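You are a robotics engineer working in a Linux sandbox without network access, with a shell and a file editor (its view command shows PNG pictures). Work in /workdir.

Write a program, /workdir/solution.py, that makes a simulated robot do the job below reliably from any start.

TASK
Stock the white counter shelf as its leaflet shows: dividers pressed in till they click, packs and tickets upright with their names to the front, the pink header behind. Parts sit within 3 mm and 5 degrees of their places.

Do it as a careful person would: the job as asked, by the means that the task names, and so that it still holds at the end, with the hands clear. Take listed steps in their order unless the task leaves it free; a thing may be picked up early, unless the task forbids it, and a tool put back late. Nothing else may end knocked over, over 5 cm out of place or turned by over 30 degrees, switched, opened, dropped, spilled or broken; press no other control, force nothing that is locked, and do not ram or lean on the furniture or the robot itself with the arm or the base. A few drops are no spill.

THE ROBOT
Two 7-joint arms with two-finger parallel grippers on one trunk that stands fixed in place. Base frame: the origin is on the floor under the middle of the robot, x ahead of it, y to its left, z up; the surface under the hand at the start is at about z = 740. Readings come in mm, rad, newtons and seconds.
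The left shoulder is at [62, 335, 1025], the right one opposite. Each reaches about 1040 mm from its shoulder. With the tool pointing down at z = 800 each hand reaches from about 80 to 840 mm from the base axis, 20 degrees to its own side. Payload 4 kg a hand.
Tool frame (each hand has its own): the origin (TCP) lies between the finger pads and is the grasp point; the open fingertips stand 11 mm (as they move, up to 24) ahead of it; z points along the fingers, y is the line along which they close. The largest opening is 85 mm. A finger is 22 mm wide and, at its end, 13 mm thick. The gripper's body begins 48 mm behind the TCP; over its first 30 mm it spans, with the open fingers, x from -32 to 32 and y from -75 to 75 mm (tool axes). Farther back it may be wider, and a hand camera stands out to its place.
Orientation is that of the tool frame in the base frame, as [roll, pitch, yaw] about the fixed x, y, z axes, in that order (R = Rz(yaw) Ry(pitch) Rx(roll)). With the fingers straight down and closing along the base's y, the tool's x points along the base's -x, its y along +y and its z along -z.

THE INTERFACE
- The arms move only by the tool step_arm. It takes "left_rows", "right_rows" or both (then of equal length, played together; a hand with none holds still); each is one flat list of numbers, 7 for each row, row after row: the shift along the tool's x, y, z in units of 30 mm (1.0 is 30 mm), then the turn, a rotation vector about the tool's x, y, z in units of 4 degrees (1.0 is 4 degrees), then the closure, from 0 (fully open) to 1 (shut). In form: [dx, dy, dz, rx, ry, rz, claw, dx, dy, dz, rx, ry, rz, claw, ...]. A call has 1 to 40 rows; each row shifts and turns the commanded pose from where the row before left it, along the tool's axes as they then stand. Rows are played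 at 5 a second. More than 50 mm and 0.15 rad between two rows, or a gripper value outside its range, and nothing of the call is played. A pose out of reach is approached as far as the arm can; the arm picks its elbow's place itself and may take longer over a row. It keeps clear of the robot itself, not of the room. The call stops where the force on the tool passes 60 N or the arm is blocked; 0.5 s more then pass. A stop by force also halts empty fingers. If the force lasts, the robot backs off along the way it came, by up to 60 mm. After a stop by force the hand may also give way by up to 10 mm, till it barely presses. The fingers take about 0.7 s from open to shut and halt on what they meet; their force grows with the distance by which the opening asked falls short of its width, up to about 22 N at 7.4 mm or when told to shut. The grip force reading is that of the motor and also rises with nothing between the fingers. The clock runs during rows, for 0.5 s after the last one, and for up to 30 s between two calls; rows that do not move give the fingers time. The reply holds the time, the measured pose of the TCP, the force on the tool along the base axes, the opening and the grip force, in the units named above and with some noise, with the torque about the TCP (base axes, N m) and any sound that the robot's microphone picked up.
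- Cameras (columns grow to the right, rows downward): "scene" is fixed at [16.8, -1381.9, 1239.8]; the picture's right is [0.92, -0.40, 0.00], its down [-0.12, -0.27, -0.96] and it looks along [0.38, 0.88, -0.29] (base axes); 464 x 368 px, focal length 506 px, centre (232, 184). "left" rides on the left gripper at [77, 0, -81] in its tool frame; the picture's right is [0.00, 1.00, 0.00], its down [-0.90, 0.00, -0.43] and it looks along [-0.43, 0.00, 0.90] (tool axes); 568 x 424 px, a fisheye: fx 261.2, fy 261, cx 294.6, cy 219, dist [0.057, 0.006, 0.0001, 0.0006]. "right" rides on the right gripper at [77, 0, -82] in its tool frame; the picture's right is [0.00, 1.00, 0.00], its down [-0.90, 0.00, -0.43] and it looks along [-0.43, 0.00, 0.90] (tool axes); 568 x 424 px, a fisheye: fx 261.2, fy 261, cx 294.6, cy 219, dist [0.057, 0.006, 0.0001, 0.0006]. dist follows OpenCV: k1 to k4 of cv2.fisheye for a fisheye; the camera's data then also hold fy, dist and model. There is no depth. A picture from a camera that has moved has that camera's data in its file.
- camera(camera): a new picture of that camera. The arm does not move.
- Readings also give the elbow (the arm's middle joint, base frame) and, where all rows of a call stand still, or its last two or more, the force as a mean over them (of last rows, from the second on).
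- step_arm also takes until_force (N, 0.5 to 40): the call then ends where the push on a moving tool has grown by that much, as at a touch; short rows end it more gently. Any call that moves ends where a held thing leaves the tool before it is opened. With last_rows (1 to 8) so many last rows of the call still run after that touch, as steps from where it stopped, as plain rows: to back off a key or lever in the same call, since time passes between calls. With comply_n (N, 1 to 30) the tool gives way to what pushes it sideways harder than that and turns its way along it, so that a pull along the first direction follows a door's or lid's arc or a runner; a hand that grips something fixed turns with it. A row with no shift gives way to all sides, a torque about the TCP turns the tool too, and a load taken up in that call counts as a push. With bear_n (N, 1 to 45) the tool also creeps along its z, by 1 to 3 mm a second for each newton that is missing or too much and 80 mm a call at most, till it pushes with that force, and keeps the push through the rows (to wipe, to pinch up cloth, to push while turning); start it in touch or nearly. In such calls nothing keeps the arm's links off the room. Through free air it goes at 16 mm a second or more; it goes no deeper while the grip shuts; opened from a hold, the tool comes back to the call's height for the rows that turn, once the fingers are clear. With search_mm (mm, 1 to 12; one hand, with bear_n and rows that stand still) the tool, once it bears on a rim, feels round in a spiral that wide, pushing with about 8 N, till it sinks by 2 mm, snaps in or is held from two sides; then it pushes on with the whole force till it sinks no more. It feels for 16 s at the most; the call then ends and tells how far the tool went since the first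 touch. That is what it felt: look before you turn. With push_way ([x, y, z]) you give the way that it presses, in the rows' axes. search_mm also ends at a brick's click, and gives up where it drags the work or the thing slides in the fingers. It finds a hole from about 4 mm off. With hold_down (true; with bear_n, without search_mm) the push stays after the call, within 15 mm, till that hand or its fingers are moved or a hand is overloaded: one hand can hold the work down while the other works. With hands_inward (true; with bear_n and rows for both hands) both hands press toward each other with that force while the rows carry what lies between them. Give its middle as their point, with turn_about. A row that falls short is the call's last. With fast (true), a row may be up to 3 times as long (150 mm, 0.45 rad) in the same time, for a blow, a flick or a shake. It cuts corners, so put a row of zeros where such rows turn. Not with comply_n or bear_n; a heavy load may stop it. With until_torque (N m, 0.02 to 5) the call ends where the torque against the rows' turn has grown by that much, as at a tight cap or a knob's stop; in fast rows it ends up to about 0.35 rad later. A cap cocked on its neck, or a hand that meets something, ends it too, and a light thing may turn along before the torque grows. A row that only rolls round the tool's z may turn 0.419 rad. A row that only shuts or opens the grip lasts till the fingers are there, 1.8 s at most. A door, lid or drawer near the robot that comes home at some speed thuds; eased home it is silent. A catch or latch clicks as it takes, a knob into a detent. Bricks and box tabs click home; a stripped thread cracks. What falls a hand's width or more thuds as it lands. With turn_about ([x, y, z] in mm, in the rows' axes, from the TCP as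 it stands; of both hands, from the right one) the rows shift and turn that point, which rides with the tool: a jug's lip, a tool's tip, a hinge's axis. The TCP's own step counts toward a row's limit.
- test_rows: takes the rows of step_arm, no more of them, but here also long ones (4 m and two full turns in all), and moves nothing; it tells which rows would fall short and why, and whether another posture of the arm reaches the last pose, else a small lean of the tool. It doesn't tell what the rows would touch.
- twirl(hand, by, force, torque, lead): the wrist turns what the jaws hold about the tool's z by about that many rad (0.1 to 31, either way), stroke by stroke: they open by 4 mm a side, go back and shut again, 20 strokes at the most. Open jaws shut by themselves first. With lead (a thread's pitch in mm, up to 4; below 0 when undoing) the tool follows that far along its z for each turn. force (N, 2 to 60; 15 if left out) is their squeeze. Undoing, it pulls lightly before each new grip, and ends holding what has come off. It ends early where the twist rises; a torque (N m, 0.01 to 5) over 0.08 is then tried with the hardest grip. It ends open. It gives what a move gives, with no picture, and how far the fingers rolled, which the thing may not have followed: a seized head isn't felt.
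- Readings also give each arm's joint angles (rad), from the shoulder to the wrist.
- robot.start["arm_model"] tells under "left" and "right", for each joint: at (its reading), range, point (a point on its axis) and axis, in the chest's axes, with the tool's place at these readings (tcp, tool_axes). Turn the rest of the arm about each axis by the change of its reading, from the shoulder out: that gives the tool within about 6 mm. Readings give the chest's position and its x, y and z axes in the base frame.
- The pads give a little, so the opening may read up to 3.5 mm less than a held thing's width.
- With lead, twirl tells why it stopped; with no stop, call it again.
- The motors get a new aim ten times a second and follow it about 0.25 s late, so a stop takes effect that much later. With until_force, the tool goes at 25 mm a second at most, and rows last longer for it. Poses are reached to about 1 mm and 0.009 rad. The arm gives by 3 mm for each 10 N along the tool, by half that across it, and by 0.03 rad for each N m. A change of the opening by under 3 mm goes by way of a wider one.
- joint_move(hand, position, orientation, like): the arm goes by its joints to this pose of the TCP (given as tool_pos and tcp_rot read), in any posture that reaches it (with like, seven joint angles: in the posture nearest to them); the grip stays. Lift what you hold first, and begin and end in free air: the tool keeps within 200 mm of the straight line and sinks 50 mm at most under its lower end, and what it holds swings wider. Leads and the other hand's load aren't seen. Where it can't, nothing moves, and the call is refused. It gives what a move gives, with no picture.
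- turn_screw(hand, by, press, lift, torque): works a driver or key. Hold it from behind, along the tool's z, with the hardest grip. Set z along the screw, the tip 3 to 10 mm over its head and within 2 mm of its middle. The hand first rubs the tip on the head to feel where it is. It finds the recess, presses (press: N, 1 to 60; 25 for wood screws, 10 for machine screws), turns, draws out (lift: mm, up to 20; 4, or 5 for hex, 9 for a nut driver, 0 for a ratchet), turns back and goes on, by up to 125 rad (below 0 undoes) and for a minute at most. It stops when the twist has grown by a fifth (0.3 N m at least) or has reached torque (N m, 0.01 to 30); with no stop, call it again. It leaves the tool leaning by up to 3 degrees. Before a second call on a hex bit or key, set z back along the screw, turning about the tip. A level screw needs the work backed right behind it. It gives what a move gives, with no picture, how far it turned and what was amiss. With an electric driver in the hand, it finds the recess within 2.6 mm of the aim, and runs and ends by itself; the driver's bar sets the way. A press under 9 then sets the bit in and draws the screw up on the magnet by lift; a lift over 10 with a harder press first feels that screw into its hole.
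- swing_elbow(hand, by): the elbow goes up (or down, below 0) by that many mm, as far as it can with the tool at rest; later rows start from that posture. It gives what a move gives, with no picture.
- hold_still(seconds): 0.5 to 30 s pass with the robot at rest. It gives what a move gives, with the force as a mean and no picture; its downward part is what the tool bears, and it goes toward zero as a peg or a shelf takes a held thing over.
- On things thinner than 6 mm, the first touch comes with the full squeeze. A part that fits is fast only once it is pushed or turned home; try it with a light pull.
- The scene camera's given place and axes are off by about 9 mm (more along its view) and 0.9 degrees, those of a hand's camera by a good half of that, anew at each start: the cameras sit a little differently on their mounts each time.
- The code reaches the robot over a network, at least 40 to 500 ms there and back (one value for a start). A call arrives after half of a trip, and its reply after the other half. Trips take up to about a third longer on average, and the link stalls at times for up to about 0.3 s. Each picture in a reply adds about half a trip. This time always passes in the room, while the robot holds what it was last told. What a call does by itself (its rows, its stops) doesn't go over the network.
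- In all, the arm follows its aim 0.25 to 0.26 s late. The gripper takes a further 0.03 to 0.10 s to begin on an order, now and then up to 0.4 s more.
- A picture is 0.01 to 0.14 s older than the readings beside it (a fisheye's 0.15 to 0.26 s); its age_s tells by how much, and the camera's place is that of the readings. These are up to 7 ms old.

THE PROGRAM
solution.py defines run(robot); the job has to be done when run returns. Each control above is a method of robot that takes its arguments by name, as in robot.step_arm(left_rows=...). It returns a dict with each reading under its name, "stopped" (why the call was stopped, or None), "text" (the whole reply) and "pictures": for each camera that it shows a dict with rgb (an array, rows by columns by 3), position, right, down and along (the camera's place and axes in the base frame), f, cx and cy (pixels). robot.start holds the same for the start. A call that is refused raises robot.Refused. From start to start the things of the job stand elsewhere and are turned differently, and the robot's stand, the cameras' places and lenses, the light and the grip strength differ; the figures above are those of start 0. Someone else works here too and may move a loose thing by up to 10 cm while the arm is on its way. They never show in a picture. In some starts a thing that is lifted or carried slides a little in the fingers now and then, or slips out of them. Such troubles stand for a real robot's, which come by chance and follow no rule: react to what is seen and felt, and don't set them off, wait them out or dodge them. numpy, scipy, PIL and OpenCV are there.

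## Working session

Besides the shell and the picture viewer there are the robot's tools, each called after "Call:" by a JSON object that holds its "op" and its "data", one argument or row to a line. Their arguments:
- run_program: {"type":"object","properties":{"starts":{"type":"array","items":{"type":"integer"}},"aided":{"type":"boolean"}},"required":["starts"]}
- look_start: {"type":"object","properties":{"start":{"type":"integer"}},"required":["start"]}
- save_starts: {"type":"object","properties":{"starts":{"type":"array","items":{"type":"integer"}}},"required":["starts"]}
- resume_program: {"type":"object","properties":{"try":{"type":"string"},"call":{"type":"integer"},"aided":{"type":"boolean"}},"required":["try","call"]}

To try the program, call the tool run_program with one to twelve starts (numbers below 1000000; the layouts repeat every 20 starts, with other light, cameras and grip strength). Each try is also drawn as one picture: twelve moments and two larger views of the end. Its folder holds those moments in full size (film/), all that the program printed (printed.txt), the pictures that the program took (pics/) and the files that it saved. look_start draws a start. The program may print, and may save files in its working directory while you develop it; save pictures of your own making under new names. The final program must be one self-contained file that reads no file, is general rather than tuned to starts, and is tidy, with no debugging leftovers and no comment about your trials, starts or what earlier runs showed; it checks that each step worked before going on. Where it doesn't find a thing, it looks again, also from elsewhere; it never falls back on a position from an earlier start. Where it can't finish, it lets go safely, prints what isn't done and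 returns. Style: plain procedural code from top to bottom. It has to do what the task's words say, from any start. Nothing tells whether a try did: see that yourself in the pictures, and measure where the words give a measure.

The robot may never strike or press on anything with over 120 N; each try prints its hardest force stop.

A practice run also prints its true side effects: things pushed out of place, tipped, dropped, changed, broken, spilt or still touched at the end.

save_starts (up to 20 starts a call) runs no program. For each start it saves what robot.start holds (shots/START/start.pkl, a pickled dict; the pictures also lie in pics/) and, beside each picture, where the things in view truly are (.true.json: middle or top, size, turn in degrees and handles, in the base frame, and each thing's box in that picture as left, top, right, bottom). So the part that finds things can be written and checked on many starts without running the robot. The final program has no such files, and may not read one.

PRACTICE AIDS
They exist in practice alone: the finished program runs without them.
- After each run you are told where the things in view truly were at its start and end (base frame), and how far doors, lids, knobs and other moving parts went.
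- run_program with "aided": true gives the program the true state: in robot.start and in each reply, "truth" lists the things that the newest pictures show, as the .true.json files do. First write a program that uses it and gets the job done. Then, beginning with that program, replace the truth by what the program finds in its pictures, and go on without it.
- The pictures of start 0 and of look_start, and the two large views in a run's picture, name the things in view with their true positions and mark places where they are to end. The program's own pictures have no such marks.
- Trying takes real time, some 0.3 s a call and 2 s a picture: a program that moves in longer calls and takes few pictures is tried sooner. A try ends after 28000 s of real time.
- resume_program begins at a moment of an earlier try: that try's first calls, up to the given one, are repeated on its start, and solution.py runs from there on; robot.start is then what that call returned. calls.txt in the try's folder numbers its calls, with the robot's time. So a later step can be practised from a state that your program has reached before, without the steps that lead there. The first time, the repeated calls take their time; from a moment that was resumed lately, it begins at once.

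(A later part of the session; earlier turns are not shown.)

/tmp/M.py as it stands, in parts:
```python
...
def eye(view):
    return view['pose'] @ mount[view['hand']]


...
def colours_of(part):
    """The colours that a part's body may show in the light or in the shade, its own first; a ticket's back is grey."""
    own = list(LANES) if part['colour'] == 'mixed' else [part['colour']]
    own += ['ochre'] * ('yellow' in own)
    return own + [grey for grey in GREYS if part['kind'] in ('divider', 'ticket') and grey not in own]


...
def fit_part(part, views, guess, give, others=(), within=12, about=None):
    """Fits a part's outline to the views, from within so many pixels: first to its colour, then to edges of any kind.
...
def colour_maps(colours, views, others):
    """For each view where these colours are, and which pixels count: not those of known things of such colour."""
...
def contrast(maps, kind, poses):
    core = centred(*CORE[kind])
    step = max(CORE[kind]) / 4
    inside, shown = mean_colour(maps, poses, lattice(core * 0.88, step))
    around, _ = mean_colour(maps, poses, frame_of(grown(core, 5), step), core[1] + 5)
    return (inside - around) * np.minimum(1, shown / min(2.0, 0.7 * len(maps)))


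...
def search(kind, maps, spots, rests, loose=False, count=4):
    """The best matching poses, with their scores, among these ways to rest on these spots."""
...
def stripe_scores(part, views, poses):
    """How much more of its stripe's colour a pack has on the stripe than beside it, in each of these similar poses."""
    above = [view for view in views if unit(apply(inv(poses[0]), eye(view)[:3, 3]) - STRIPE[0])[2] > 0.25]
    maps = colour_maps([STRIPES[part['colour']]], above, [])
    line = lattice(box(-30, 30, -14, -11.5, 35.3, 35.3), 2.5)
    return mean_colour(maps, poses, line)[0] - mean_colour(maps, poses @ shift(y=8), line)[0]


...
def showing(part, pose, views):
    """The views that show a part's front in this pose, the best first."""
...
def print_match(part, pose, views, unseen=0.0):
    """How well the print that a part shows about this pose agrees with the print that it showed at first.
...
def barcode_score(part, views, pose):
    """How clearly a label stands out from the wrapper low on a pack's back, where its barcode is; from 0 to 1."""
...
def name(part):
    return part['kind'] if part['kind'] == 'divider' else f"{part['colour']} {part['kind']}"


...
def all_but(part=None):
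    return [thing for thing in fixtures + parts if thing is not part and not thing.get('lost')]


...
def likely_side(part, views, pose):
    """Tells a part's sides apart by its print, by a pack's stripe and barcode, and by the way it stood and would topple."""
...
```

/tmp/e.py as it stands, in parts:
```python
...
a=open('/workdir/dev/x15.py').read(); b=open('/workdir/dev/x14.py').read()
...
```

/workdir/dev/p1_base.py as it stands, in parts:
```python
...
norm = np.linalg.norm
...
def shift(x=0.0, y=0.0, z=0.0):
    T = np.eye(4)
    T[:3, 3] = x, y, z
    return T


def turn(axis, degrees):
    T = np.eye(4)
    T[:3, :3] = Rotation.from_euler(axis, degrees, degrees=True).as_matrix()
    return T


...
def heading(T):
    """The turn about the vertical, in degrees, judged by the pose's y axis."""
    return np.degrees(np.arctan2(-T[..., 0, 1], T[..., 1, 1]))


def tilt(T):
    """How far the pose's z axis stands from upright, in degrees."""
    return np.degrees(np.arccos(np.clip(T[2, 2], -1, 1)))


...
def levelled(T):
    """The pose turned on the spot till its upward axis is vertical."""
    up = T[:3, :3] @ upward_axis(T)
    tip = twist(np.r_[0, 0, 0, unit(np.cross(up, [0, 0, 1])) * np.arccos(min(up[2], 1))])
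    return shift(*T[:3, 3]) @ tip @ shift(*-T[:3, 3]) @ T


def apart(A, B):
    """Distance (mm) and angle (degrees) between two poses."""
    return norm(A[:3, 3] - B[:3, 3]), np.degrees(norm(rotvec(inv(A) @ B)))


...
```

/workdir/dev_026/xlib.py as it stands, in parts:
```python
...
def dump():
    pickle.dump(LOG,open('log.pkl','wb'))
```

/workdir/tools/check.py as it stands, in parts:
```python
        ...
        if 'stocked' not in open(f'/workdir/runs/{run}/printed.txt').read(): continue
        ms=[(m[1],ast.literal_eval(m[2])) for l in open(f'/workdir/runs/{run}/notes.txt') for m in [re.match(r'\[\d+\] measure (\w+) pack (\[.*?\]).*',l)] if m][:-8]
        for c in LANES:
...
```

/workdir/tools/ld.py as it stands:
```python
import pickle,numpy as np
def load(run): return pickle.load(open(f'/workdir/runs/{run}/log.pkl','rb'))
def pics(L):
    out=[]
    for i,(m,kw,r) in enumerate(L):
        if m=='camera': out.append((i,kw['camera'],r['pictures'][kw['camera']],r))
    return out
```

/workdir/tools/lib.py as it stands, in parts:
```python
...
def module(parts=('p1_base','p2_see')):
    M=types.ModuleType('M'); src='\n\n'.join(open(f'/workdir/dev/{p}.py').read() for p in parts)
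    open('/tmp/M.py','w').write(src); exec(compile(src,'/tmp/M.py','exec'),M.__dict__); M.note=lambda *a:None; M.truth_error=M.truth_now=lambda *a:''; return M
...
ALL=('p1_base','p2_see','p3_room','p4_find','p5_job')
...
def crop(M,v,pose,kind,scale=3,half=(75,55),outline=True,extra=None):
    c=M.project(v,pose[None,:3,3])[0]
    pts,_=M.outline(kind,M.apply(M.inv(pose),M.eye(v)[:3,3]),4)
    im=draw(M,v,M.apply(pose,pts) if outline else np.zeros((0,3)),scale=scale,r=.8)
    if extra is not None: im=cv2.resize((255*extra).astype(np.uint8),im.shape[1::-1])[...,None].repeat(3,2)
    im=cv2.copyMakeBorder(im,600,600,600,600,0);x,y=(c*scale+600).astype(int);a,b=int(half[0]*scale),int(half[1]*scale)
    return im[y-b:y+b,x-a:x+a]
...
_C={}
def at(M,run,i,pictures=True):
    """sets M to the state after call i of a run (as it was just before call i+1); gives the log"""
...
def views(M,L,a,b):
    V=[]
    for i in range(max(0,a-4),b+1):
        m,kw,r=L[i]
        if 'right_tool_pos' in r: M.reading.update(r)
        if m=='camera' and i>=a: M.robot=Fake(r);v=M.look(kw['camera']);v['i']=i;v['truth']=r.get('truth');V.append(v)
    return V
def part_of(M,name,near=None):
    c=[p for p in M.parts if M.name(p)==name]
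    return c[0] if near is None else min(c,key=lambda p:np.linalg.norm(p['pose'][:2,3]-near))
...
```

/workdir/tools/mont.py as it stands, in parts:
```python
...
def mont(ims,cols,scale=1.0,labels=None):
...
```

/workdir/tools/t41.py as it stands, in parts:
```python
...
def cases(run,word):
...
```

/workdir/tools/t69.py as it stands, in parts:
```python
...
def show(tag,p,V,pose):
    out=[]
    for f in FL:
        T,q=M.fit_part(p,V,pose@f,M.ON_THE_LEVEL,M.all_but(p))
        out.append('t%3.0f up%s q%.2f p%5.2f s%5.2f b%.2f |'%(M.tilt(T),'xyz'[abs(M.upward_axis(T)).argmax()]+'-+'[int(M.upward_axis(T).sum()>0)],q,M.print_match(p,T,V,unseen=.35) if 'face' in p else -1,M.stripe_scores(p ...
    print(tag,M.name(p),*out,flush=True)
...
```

```bash
cd /workdir/runs; grep -n "MISHAP\|REFUSED\|END\|Traceback" 029_start*/notes.txt | cut -c1-160; sed -n '/PRACTICE/,$p' 029_start13/notes.txt | grep -n "blue\|PRACTICE" | cut -c1-230 | head -80
```

```text
029_start1/notes.txt:65:[154] MISHAP practice drop
029_start1/notes.txt:144:[403] MISHAP practice drop
029_start1/notes.txt:167:[462] MISHAP practice drop
029_start1/notes.txt:329:[686] END real 1794.88 cpu 250.26 sim 1934.0
029_start13/notes.txt:150:[431] MISHAP the fingers missed the blue pack
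029_start13/notes.txt:183:[523] MISHAP the yellow pack is not where it was
029_start13/notes.txt:281:[669] END real 2025.37 cpu 295.16 sim 2210.3
029_start16/notes.txt:49:[90] MISHAP practice drop
029_start16/notes.txt:153:[439] MISHAP practice drop
029_start16/notes.txt:193:[507] MISHAP practice drop
029_start16/notes.txt:245:[616] MISHAP practice drop
029_start16/notes.txt:299:[685] MISHAP the yellow pack is not seen in its place
029_start16/notes.txt:402:[824] END real 2158.02 cpu 318.47 sim 2387.2
029_start19/notes.txt:66:[166] MISHAP the white pack is not where it was
029_start19/notes.txt:276:[695] END real 1859.98 cpu 261.86 sim 2013.0
029_start2/notes.txt:145:[416] MISHAP practice drop
029_start2/notes.txt:197:[527] MISHAP practice drop
029_start2/notes.txt:206:[550] MISHAP the pink header is not where it was
029_start2/notes.txt:330:[682] END real 1821.76 cpu 229.75 sim 1934.2
029_start4/notes.txt:61:[126] MISHAP the part slipped out of the fingers
029_start4/notes.txt:180:[503] MISHAP the yellow pack is not where it was
029_start4/notes.txt:245:[693] MISHAP the part slipped out of the fingers
029_start4/notes.txt:321:[835] END real 2314.29 cpu 353.45 sim 2649.8
029_start7/notes.txt:72:[154] MISHAP the white pack is not where it was
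029_start7/notes.txt:306:[784] END real 2204.71 cpu 350.65 sim 2496.9
029_start8/notes.txt:107:[276] MISHAP the part slipped out of the fingers
029_start8/notes.txt:122:[305] MISHAP the part slipped out of the fingers
029_start8/notes.txt:179:[477] MISHAP the part slipped out of the fingers
029_start8/notes.txt:222:[564] MISHAP the part slipped out of the fingers
029_start8/notes.txt:361:[693] END real 1887.8 cpu 260.25 sim 2050.1
1:[139] PRACTICE TOPPLE white pack
11:[166] PRACTICE FLIP white pack
19:[213] neighbours [('white ticket', np.float64(0.94), [0.6, 0.1]), ('blue ticket', np.float64(0.92), [0.5, 0.1])]
40:[279] neighbours [('white ticket', np.float64(0.95), [0.4, 0.4]), ('blue ticket', np.float64(0.94), [0.4, 0.3])]
53:[305] PRACTICE BLOCK black pack
66:[348] PRACTICE TOPPLE blue pack
67:[351] hover blue pack [-0.23, 0.36, 0.0] 0.03 0.91 T[0.2, -0.4, 0.2] y-0 t0
68:[353] closed blue pack right [-0.3, -0.0, 0.65] 43.3 [0.2, -1.1, -1.1]
69:[353] route blue pack [301.18, -316.85] 89.62000274658203 40.0 40.0
72:[375] match blue pack False [330.48, -176.62, 775.75] 28.41 0.0 0.56 0.35 [1.6, 0.89, 0.97, 1.37, 1.4, 0.88, 0.57, 1.41]
73:[375] match blue pack False [338.28, -189.59, 762.0] 27.29 90.0 0.82 0.82 [1.97, 1.68, 2.72, 1.97, 1.98, 1.68, 2.72, 1.97]
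74:[375] match blue pack True [338.34, -189.54, 762.28] -62.79 90.0 0.82 0.83 [1.98, 1.68, 2.73, 1.97, 2.11, 1.45, 2.06, 1.42]
75:[375] again blue pack [338.28, -189.59, 762.0] 27.29 90.0 0.82 T[-0.9, 0.0, 0.2] y-0 t90
76:[375] PRACTICE FLIP blue pack
77:[379] hover blue pack [-0.78, 0.0, -0.71] -0.0 0.76 T[1.7, 0.0, 0.5] y0 t90
78:[382] closed blue pack left [0.19, -0.2, 0.21] 71.3 [-0.7, 1.1, -0.3]
79:[382] route blue pack [337.18, -189.15] 49.47 49.47 49.47
81:[391] closed blue pack right [-0.11, -0.17, 0.68] 43.3 [-0.1, -0.6, -0.3]
82:[399] route blue pack [402.66, -47.79] 46.0 40.0 40.0
84:[422] neighbours [('white ticket', np.float64(0.78), [0.5, 0.3]), ('blue ticket', np.float64(0.91), [0.2, 0.2])]
85:[422] match blue pack False [390.93, -44.4, 775.75] 86.28 0.0 0.82 0.62 [2.22, 1.6, 1.84, 1.94, 2.22, 1.6, 1.83, 1.94]
86:[422] match blue pack False [390.88, -43.14, 774.0] 86.66 90.0 0.83 0.56 [2.13, 1.74, 2.22, 2.05, 2.14, 1.73, 2.22, 2.05]
87:[422] match blue pack True [390.88, -45.31, 775.67] -93.98 88.18 0.83 0.73 [2.28, 2.02, 2.25, 2.36, 2.34, 1.62, 1.88, 1.94]
88:[422] again blue pack [390.88, -45.31, 775.67] -93.98 88.18 0.78 T[0.3, 0.0, 1.3] y1 t180
89:[426] hover blue pack [-0.0, -1.63, 0.18] -0.02 0.65 T[0.3, 1.6, 1.2] y2 t180
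90:[430] closed blue pack left [-0.41, 0.65, 0.23] 83.7 [0.3, -0.1, 1.2]
91:[431] MISHAP the fingers missed the blue pack
92:[442] neighbours [('white ticket', np.float64(0.83), [0.7, 0.1]), ('blue ticket', np.float64(0.92), [0.1, 0.2])]
93:[442] match blue pack False [391.15, -45.44, 775.75] 85.93 0.0 0.82 0.63 [2.07, 1.63, 1.96, 2.01, 2.07, 1.63, 1.96, 2.01]
94:[442] match blue pack False [391.22, -46.7, 774.0] 85.71 90.0 0.82 0.61 [1.65, 1.6, 2.19, 1.88, 1.9, 1.83, 2.42, 2.15]
95:[442] match blue pack True [391.14, -46.02, 775.94] 85.52 92.45 0.83 0.68 [2.28, 1.65, 1.96, 2.02, 2.01, 2.0, 2.32, 2.2]
96:[442] again blue pack [391.15, -45.44, 775.75] 85.93 0.0 0.72 T[0.4, 0.2, 0.2] y0 t180
97:[445] hover blue pack [0.24, -0.07, 0.0] 0.33 0.57 T[0.2, 0.2, 0.2] y-0 t180
98:[448] closed blue pack right [0.47, -0.39, 0.05] 43.7 [0.1, 0.1, -0.6]
99:[448] route blue pack [391.57, -45.23] 40.0 40.0 40.0
101:[465] pushed blue pack False [-0.08, -0.29, 0.56] T[0.1, -0.6, 0.2] y0 t180
104:[470] measure blue pack [0.54, -0.55, 0.0] [0.0, 0.0, -0.51] 0.72 TRUE T[0.2, -0.2, 0.2] y0 t180
107:[476] PRACTICE SLID UP yellow pack
122:[520] PRACTICE TOPPLE yellow pack
142:[574] hover blue pack [0.6, 1.59, 0.0] -0.04 0.91 T[-0.2, -0.1, 0.2] y-0 t0
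143:[577] closed blue pack right [0.1, 0.71, 0.25] 43.3 [-0.9, -0.3, 0.1]
144:[577] route blue pack [417.15, 71.79] 40.0 40.0 40.0
146:[590] pushed blue pack False [0.44, -0.59, -0.2] T[-0.6, -0.2, 0.2] y0 t0
149:[595] measure blue pack [-0.08, -0.93, 0.0] [0.0, 0.0, -0.03] 0.85 TRUE T[-0.4, -0.4, 0.2] y0 t0
168:[640] measure blue pack [0.15, -1.0, 0.0] [0.0, 0.0, -0.1] 0.87 TRUE T[-0.6, -0.2, 0.2] y0 t0
176:[640] measure blue pack [0.13, -3.39, 0.0] [0.0, 0.0, 0.54] 0.66 TRUE T[0.1, -0.1, 0.2] y0 t180
181:[644] measure blue pack [0.19, -0.87, 0.0] [0.0, 0.0, -2.29] 0.62 TRUE T[0.2, -0.3, 0.2] y0 t180
188:[652] measure blue pack [0.18, -1.02, 0.0] [0.0, 0.0, -0.18] 0.89 TRUE T[-0.4, -0.2, 0.2] y0 t0
196:[652] measure blue pack [-0.0, -3.54, 0.0] [0.0, 0.0, 0.19] 0.69 TRUE T[0.2, -0.0, 0.2] y0 t180
201:[656] measure blue pack [0.45, -0.71, 0.0] [0.0, 0.0, -2.21] 0.59 TRUE T[0.1, -0.2, 0.2] y0 t180
208:[664] measure blue pack [0.06, -1.03, 0.0] [0.0, 0.0, -0.18] 0.87 TRUE T[-0.6, -0.2, 0.2] y0 t0
216:[664] measure blue pack [0.14, -3.69, 0.0] [0.0, 0.0, 0.05] 0.7 TRUE T[-0.0, -0.1, 0.2] y0 t180
221:[668] measure blue pack [0.42, -0.91, 0.0] [0.0, 0.0, -2.01] 0.62 TRUE T[0.2, -0.3, 0.2] y0 t180
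```

View /workdir/runs/029_start13/film.png

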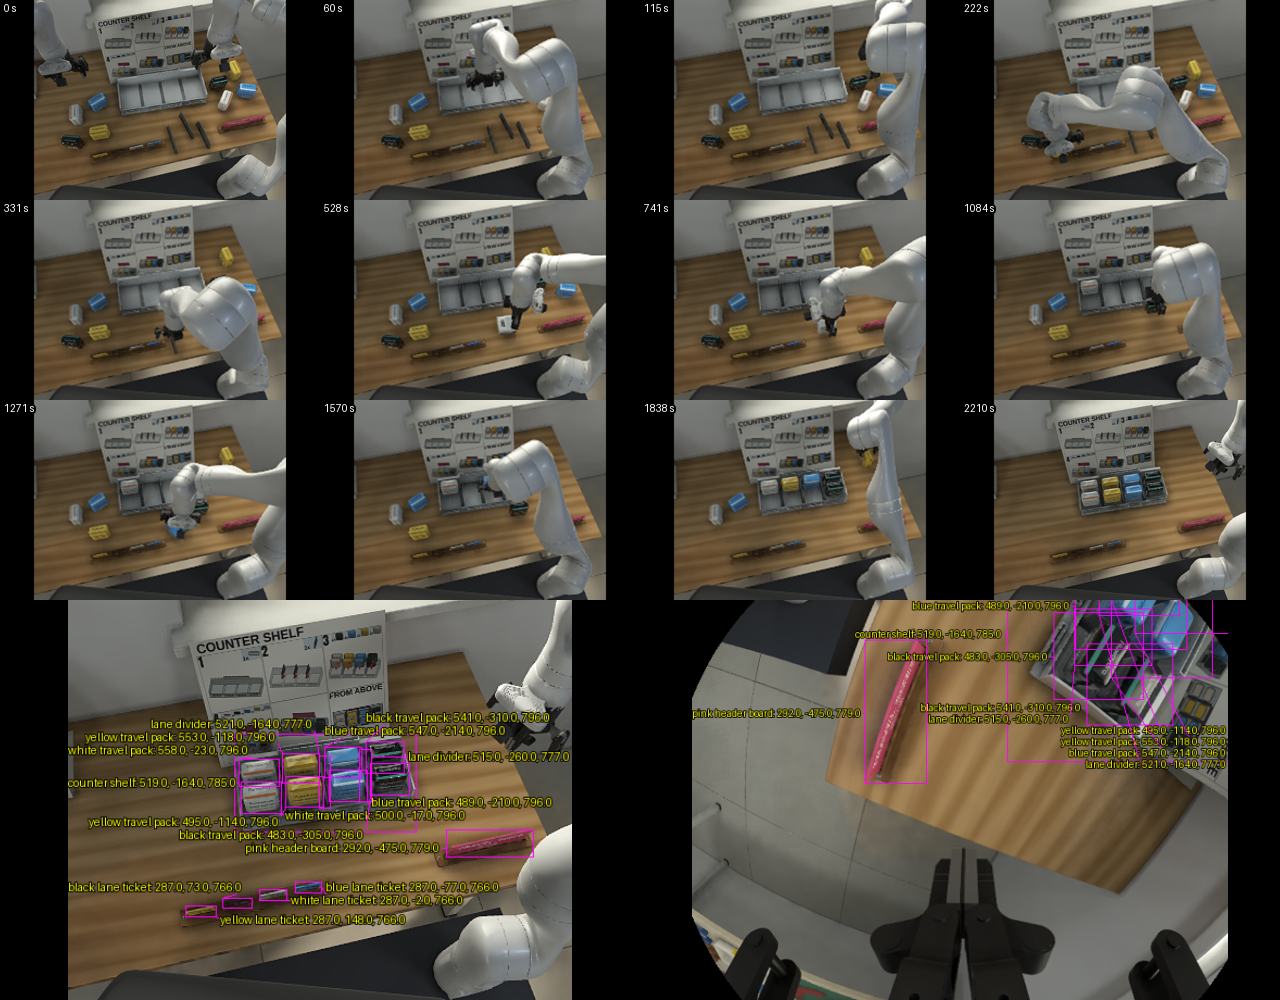

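```bash
cd /workdir/tools; export OMP_NUM_THREADS=1; cat t69.py t70.py; cat > t74.py <<'EOF'
from lib import *
M=module(ALL);run='029_start13'
ims=[]
for a,b in((412,422),(432,442)):
    L=at(M,run,b);V=views(M,L,a,b)
    p=part_of(M,'blue pack',[391,-45])
    pose=M.shift(391.15,-45.44,775.75)@M.turn('z',85.93)
    for v in V: ims.append(crop(M,v,pose,'pack',scale=2.2,half=(75,65),outline=False))
mont(ims,4,'/workdir/view/a.png')
EOF
cat mont.py; python t74.py
```

```text
"""evidence for the four flips of packs: print, stripe, barcode"""
from lib import *
M=module(ALL)
FL=[np.eye(4),M.turn('z',180),M.turn('x',180),M.turn('y',180)]
def show(tag,p,V,pose):
    out=[]
    for f in FL:
        T,q=M.fit_part(p,V,pose@f,M.ON_THE_LEVEL,M.all_but(p))
        out.append('t%3.0f up%s q%.2f p%5.2f s%5.2f b%.2f |'%(M.tilt(T),'xyz'[abs(M.upward_axis(T)).argmax()]+'-+'[int(M.upward_axis(T).sum()>0)],q,M.print_match(p,T,V,unseen=.35) if 'face' in p else -1,M.stripe_scores(p,V,T[None])[0],M.barcode_score(p,V,T)))
    print(tag,M.name(p),*out,flush=True)
if __name__=='__main__':
    from t41 import cases
    import t41;M=t41.M
    for run in sys.argv[1:]:
        for i,m0,p,V,tr,mid in cases(run,'pack'):
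            p['lost']=True
            match,pose=M.find_near(p,V,mid,130)
            t=min(tr,key=lambda t:np.linalg.norm(t['centre']-pose[:3,3])) if tr else None
            show('%s %d m%.2f true tilt %s'%(run[4:],i,match,t and t['tilt']),p,V,pose)
"""the lying and upside-down packs of 026_99, from its pictures"""
from lib import *
import t69
M=t69.M;N=[];M.note=lambda *a:N.append(a)
L=load('027_start99');k=[i for i,s in enumerate(pickle.load(open('/workdir/runs/027_start99/states.pkl','rb'))) if s['work_area'].any()][0]
for a,b,col in ((188,205,'white'),(215,221,'white'),(241,247,'white'),(290,306,'white'),(317,324,'white'),(357,363,'white'),(533,569,'yellow')):
    at(M,'027_start99',k);V=pic_views(M,'026_start99',a,b)
    for j in range(0,len(V)-3,4):
        vs=V[j:j+4];mid=np.mean([v['tool'][:2,3] for v in vs],0);p=part_of(M,col+' pack');M.parts[:]=[q for q in M.parts if q['kind']!='divider']
        p['pose']=M.shift(*mid,776)@M.turn('z',-90);p['lost']=True
        m,pose=M.find_near(p,vs,mid,130)
        t69.show('%d m%.2f %s'%(vs[0]['i'],m,pose[:3,3].round()),p,vs,pose)
import cv2,numpy as np,sys
def mont(ims,cols,scale=1.0,labels=None):
    ims=[cv2.imread(i) if isinstance(i,str) else i for i in ims]
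    ims=[cv2.resize(i,None,fx=scale,fy=scale,interpolation=cv2.INTER_CUBIC if scale>1 else cv2.INTER_AREA) for i in ims]
    ims=[i if i.ndim==3 else cv2.cvtColor(i,cv2.COLOR_GRAY2BGR) for i in ims]
    h=max(i.shape[0] for i in ims);w=max(i.shape[1] for i in ims)
    rows=(len(ims)+cols-1)//cols
    out=np.zeros((rows*h,cols*w,3),np.uint8)
    for k,i in enumerate(ims):
        r,c=divmod(k,cols); out[r*h:r*h+i.shape[0],c*w:c*w+i.shape[1]]=i
        if labels: cv2.putText(out,str(labels[k]),(c*w+4,r*h+16),0,0.55,(0,255,0),1,cv2.LINE_AA)
    return out
if __name__=='__main__':
    cv2.imwrite(sys.argv[1],mont(sys.argv[4:],int(sys.argv[2]),float(sys.argv[3]),[s.split('/')[-1] for s in sys.argv[4:]]))Traceback (most recent call last):
  File "/workdir/tools/t74.py", line 9, in <module>
    mont(ims,4,'/workdir/view/a.png')
    ~~~~^^^^^^^^^^^^^^^^^^^^^^^^^^^^^
  File "/workdir/tools/mont.py", line 4, in mont
    ims=[cv2.resize(i,None,fx=scale,fy=scale,interpolation=cv2.INTER_CUBIC if scale>1 else cv2.INTER_AREA) for i in ims]
                                                                              ^^^^^^^
TypeError: '>' not supported between instances of 'str' and 'int'
```

```bash
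cd /workdir/tools; export OMP_NUM_THREADS=1; sed -i "s#mont(ims,4,'/workdir/view/a.png')#cv2.imwrite('/workdir/view/a.png',mont(ims,4))#" t74.py; python t74.py; cat t41.py
```

```text
"""offline: find_near again for each recorded find_again (runs with faces in their states)"""
from lib import *
import re,time
M=module(ALL);N=[];M.note=lambda *a:N.append(a)
def cases(run,word):
    for l in open(f'/workdir/runs/{run}/notes.txt'):
        m=re.match(r'\[(\d+)\] again (\w+ ?\w*) \[.*?\] \S+ \S+ (\S+)',l)
        if m and re.search(word,m[2]):
            i=int(m[1]);L=at(M,run,i-1)
            cams=[j for j in range(i-14,i+1) if L[j][0]=='camera'][-4:]
            V=views(M,L,cams[0],i)
            c=[p for p in M.parts if M.name(p)==m[2].strip() and p['place'] and not p['done']]
            mid=np.mean([v['tool'][:2,3] for v in V],0)
            p=min(c,key=lambda p:np.linalg.norm(p['pose'][:2,3]-mid))
            tr=[t for v in V for t in v['truth'] or [] if p['kind'] in t['name'] and (p['colour'] in t['name'] or p['kind']=='divider')]
            yield i,float(m[3]),p,V,tr,mid
if __name__=='__main__':
  for run in sys.argv[2:]:
    for i,m0,p,V,tr,mid in cases(run,sys.argv[1]):
        p['lost']=True;N.clear();t0=time.time()
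        match,pose=M.find_near(p,V,mid,130)
        t=min(tr,key=lambda t:np.linalg.norm(t['centre']-pose[:3,3])) if tr else None
        flips=[pose,pose@M.HALF_TURN,pose@M.turn('x',180),pose@M.turn('y',180)]
        pm=[round(float(M.print_match(p,f,V,unseen=-1)),2) for f in flips] if 'face' in p else None
        xa=np.degrees(np.arctan2(pose[1,0],pose[0,0]))
        print(run[4:],i,M.name(p),'%.2f (%.2f)'%(match,m0),t and (pose[:3,3]-t['centre']).round(1),t and round((xa-t['yaw']+180)%360-180),round(M.tilt(pose)),t and t['tilt'],pm,'%.0fs'%(time.time()-t0),flush=True)
```

View /workdir/view/a.png

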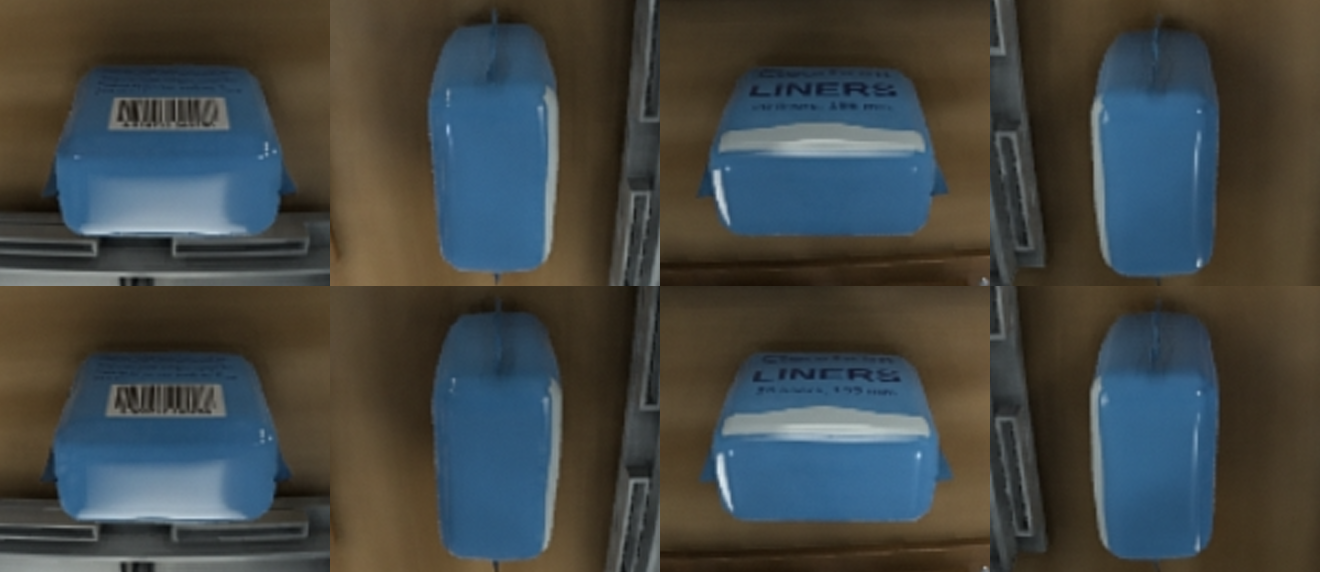

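```bash
cd /workdir/tools; export OMP_NUM_THREADS=1; cat > t75.py <<'EOF'
from lib import *
import t69
M=t69.M;run='029_start13'
for a,b in((412,422),(432,442)):
    L=at(M,run,b-1);V=views(M,L,a,b)
    p=part_of(M,'blue pack',[391,-45]);p['lost']=True
    pose=M.shift(391.15,-45.44,775.75)@M.turn('z',85.93)
    t69.show('up',p,V,pose)
    t69.show('end',p,V,M.shift(391.15,-45.44,774)@M.turn('z',85.93)@M.turn('y',90))
    for f in t69.FL:
        T,q=M.fit_part(p,V,pose@f,M.ON_THE_LEVEL,M.all_but(p)); print(round(M.tilt(T)),round(M.heading(T)),q,M.likely_side(p,V,T),M.contrast(M.colour_maps(M.colours_of(p),V,M.all_but(p)),'pack',T[None]))
EOF
python t75.py; ls ../runs | grep 02[4-9] | tr '\n' ' '; grep -c "again .* pack" ../runs/02[4-9]*/notes.txt | grep -v ':0'
```

```text
up blue pack t  0 upz+ q0.61 p 0.49 s 0.09 b0.13 | t  0 upz+ q0.60 p 0.45 s 0.00 b0.22 | t180 upz- q0.91 p 0.01 s 0.00 b0.15 | t180 upz- q0.91 p-0.07 s 0.00 b1.00 |
end blue pack t 90 upx- q0.48 p 0.06 s 0.06 b1.00 | t 90 upx+ q0.56 p-0.02 s 0.05 b1.00 | t 90 upx- q0.47 p-0.09 s-0.05 b1.00 | t 90 upx+ q0.56 p 0.24 s 0.05 b0.96 |
0 86 0.6146288209606987 0.7862413454722177 [0.816]
0 -93 0.6047774158523345 0.5148812782821612 [0.817]
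180 -94 0.9057692307692308 -0.12600471797661378 [0.817]
180 86 0.9115384615384615 0.1049750809979485 [0.817]
up blue pack t  0 upz+ q0.62 p 0.44 s 0.08 b0.13 | t  0 upz+ q0.64 p 0.43 s-0.01 b0.16 | t180 upz- q0.92 p 0.16 s 0.00 b0.10 | t180 upz- q0.92 p-0.06 s 0.00 b1.00 |
end blue pack t 90 upx- q0.53 p 0.04 s 0.03 b1.00 | t 90 upx+ q0.61 p 0.04 s 0.01 b1.00 | t 90 upx- q0.56 p-0.05 s-0.02 b1.00 | t 90 upx+ q0.61 p 0.22 s 0.07 b0.95 |
0 86 0.6240437158469946 0.6225232823001005 [0.817]
0 -94 0.6371584699453552 0.5547573115178702 [0.816]
180 -94 0.9171483622350675 -0.11353052545662937 [0.816]
180 86 0.9229287090558767 0.21524689188588525 [0.816]
024_start60 024_start61 024_start62 024_start63 024_start64 024_start65 024_start66 024_start67 024_start68 024_start69 025_start70 025_start71 025_start73 025_start74 025_start76 025_start77 025_start78 025_start79 026_start90 026_start91 026_start92 026_start93 026_start94 026_start95 026_start96 026_start97 026_start98 026_start99 027_start93 027_start98 027_start99 028_start4 028_start7 028_start93 028_start99 029_start1 029_start13 029_start16 029_start19 029_start2 029_start4 029_start7 029_start8 ../runs/024_start61/notes.txt:2
../runs/024_start63/notes.txt:1
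../runs/024_start65/notes.txt:3
../runs/024_start68/notes.txt:1
../runs/025_start71/notes.txt:2
../runs/025_start76/notes.txt:7
../runs/025_start77/notes.txt:1
../runs/025_start78/notes.txt:1
../runs/025_start79/notes.txt:8
../runs/027_start98/notes.txt:3
../runs/028_start4/notes.txt:17
../runs/028_start7/notes.txt:25
../runs/028_start93/notes.txt:7
../runs/028_start99/notes.txt:9
../runs/029_start1/notes.txt:4
../runs/029_start13/notes.txt:9
../runs/029_start16/notes.txt:5
../runs/029_start19/notes.txt:8
../runs/029_start4/notes.txt:13
../runs/029_start7/notes.txt:12
../runs/029_start8/notes.txt:4
```

```bash
cd /workdir/tools; export OMP_NUM_THREADS=1; cat > t76.py <<'EOF'
"""features of all flips of packs in recorded searches"""
from lib import *
import re,t41
M=t41.M
FL=[np.eye(4),M.turn('z',180),M.turn('x',180),M.turn('y',180)]
for run in sys.argv[1:]:
    out=[]
    lines=[l for l in open(f'/workdir/runs/{run}/notes.txt') if re.match(r'\[(\d+)\] again \w+ pack',l)]
    try:
      for (i,m0,p,V,tr,mid),l in zip(t41.cases(run,'pack'),lines):
        if m0<.55: continue
        S=t41._C['S'] if hasattr(t41,'_C') else __import__('lib')._C['S']
        c=np.array(eval(re.search(r'pack (\[.*?\])',l)[1]))
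        q=[x for x in S[min(i,len(S)-1)]['parts'] if M.name(x)==M.name(p) and np.linalg.norm(x['pose'][:3,3]-c)<.1]
        if not q or 'face' not in p: continue
        pose=q[0]['pose'];p['lost']=True
        t=min(tr,key=lambda t:np.linalg.norm(t['centre']-c)) if tr else None
        level=M.apart(M.levelled(pose),pose)[1]<3
        maps=M.colour_maps(M.colours_of(p),V,M.all_but(p));rows=[]
        for k,base in enumerate([pose,pose@M.turn('y',90)]):
            for f in FL:
                T,qq=M.fit_part(p,V,base@f,M.ANY_WAY,M.all_but(p)) if k or not level else M.fit_part(p,V,M.levelled(base@f),M.ON_THE_LEVEL,M.all_but(p))
                rows.append(dict(T=T,q=qq,c=M.contrast(maps,'pack',T[None])[0],p=M.print_match(p,T,V,unseen=np.nan),s=M.stripe_scores(p,V,T[None])[0],b=M.barcode_score(p,V,T),
                                 nb=len(M.showing(p,T@M.turn('x',180),V)),prior=M.likely_side(dict(p,kind='ticket',**{}) if 0 else p,V,T),last=p['pose']))
        out.append(dict(run=run,i=i,name=M.name(p),truth=t,rows=rows,m=m0))
    except Exception as e: print(run,repr(e))
    pickle.dump(out,open(f'/tmp/flips_{run}.pkl','wb'));print(run,len(out),flush=True)
EOF
(python t76.py 029_start13 029_start4 028_start7 028_start93 029_start1 029_start8 025_start76 024_start61 024_start63 024_start65 024_start68 > /tmp/f1.txt 2>&1 &
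python t76.py 029_start7 029_start19 028_start4 028_start99 029_start16 027_start98 025_start79 025_start71 025_start77 025_start78 > /tmp/f2.txt 2>&1; wait); cat /tmp/f1.txt /tmp/f2.txt
```

```text
029_start13 9
029_start4 13
028_start7 23
028_start93 7
029_start1 4
029_start8 4
025_start76 1
024_start61 1
024_start63 1
024_start65 3
024_start68 1
029_start7 10
029_start19 8
028_start4 17
028_start99 9
029_start16 4
027_start98 3
025_start79 3
025_start71 1
025_start77 0
025_start78 1
```

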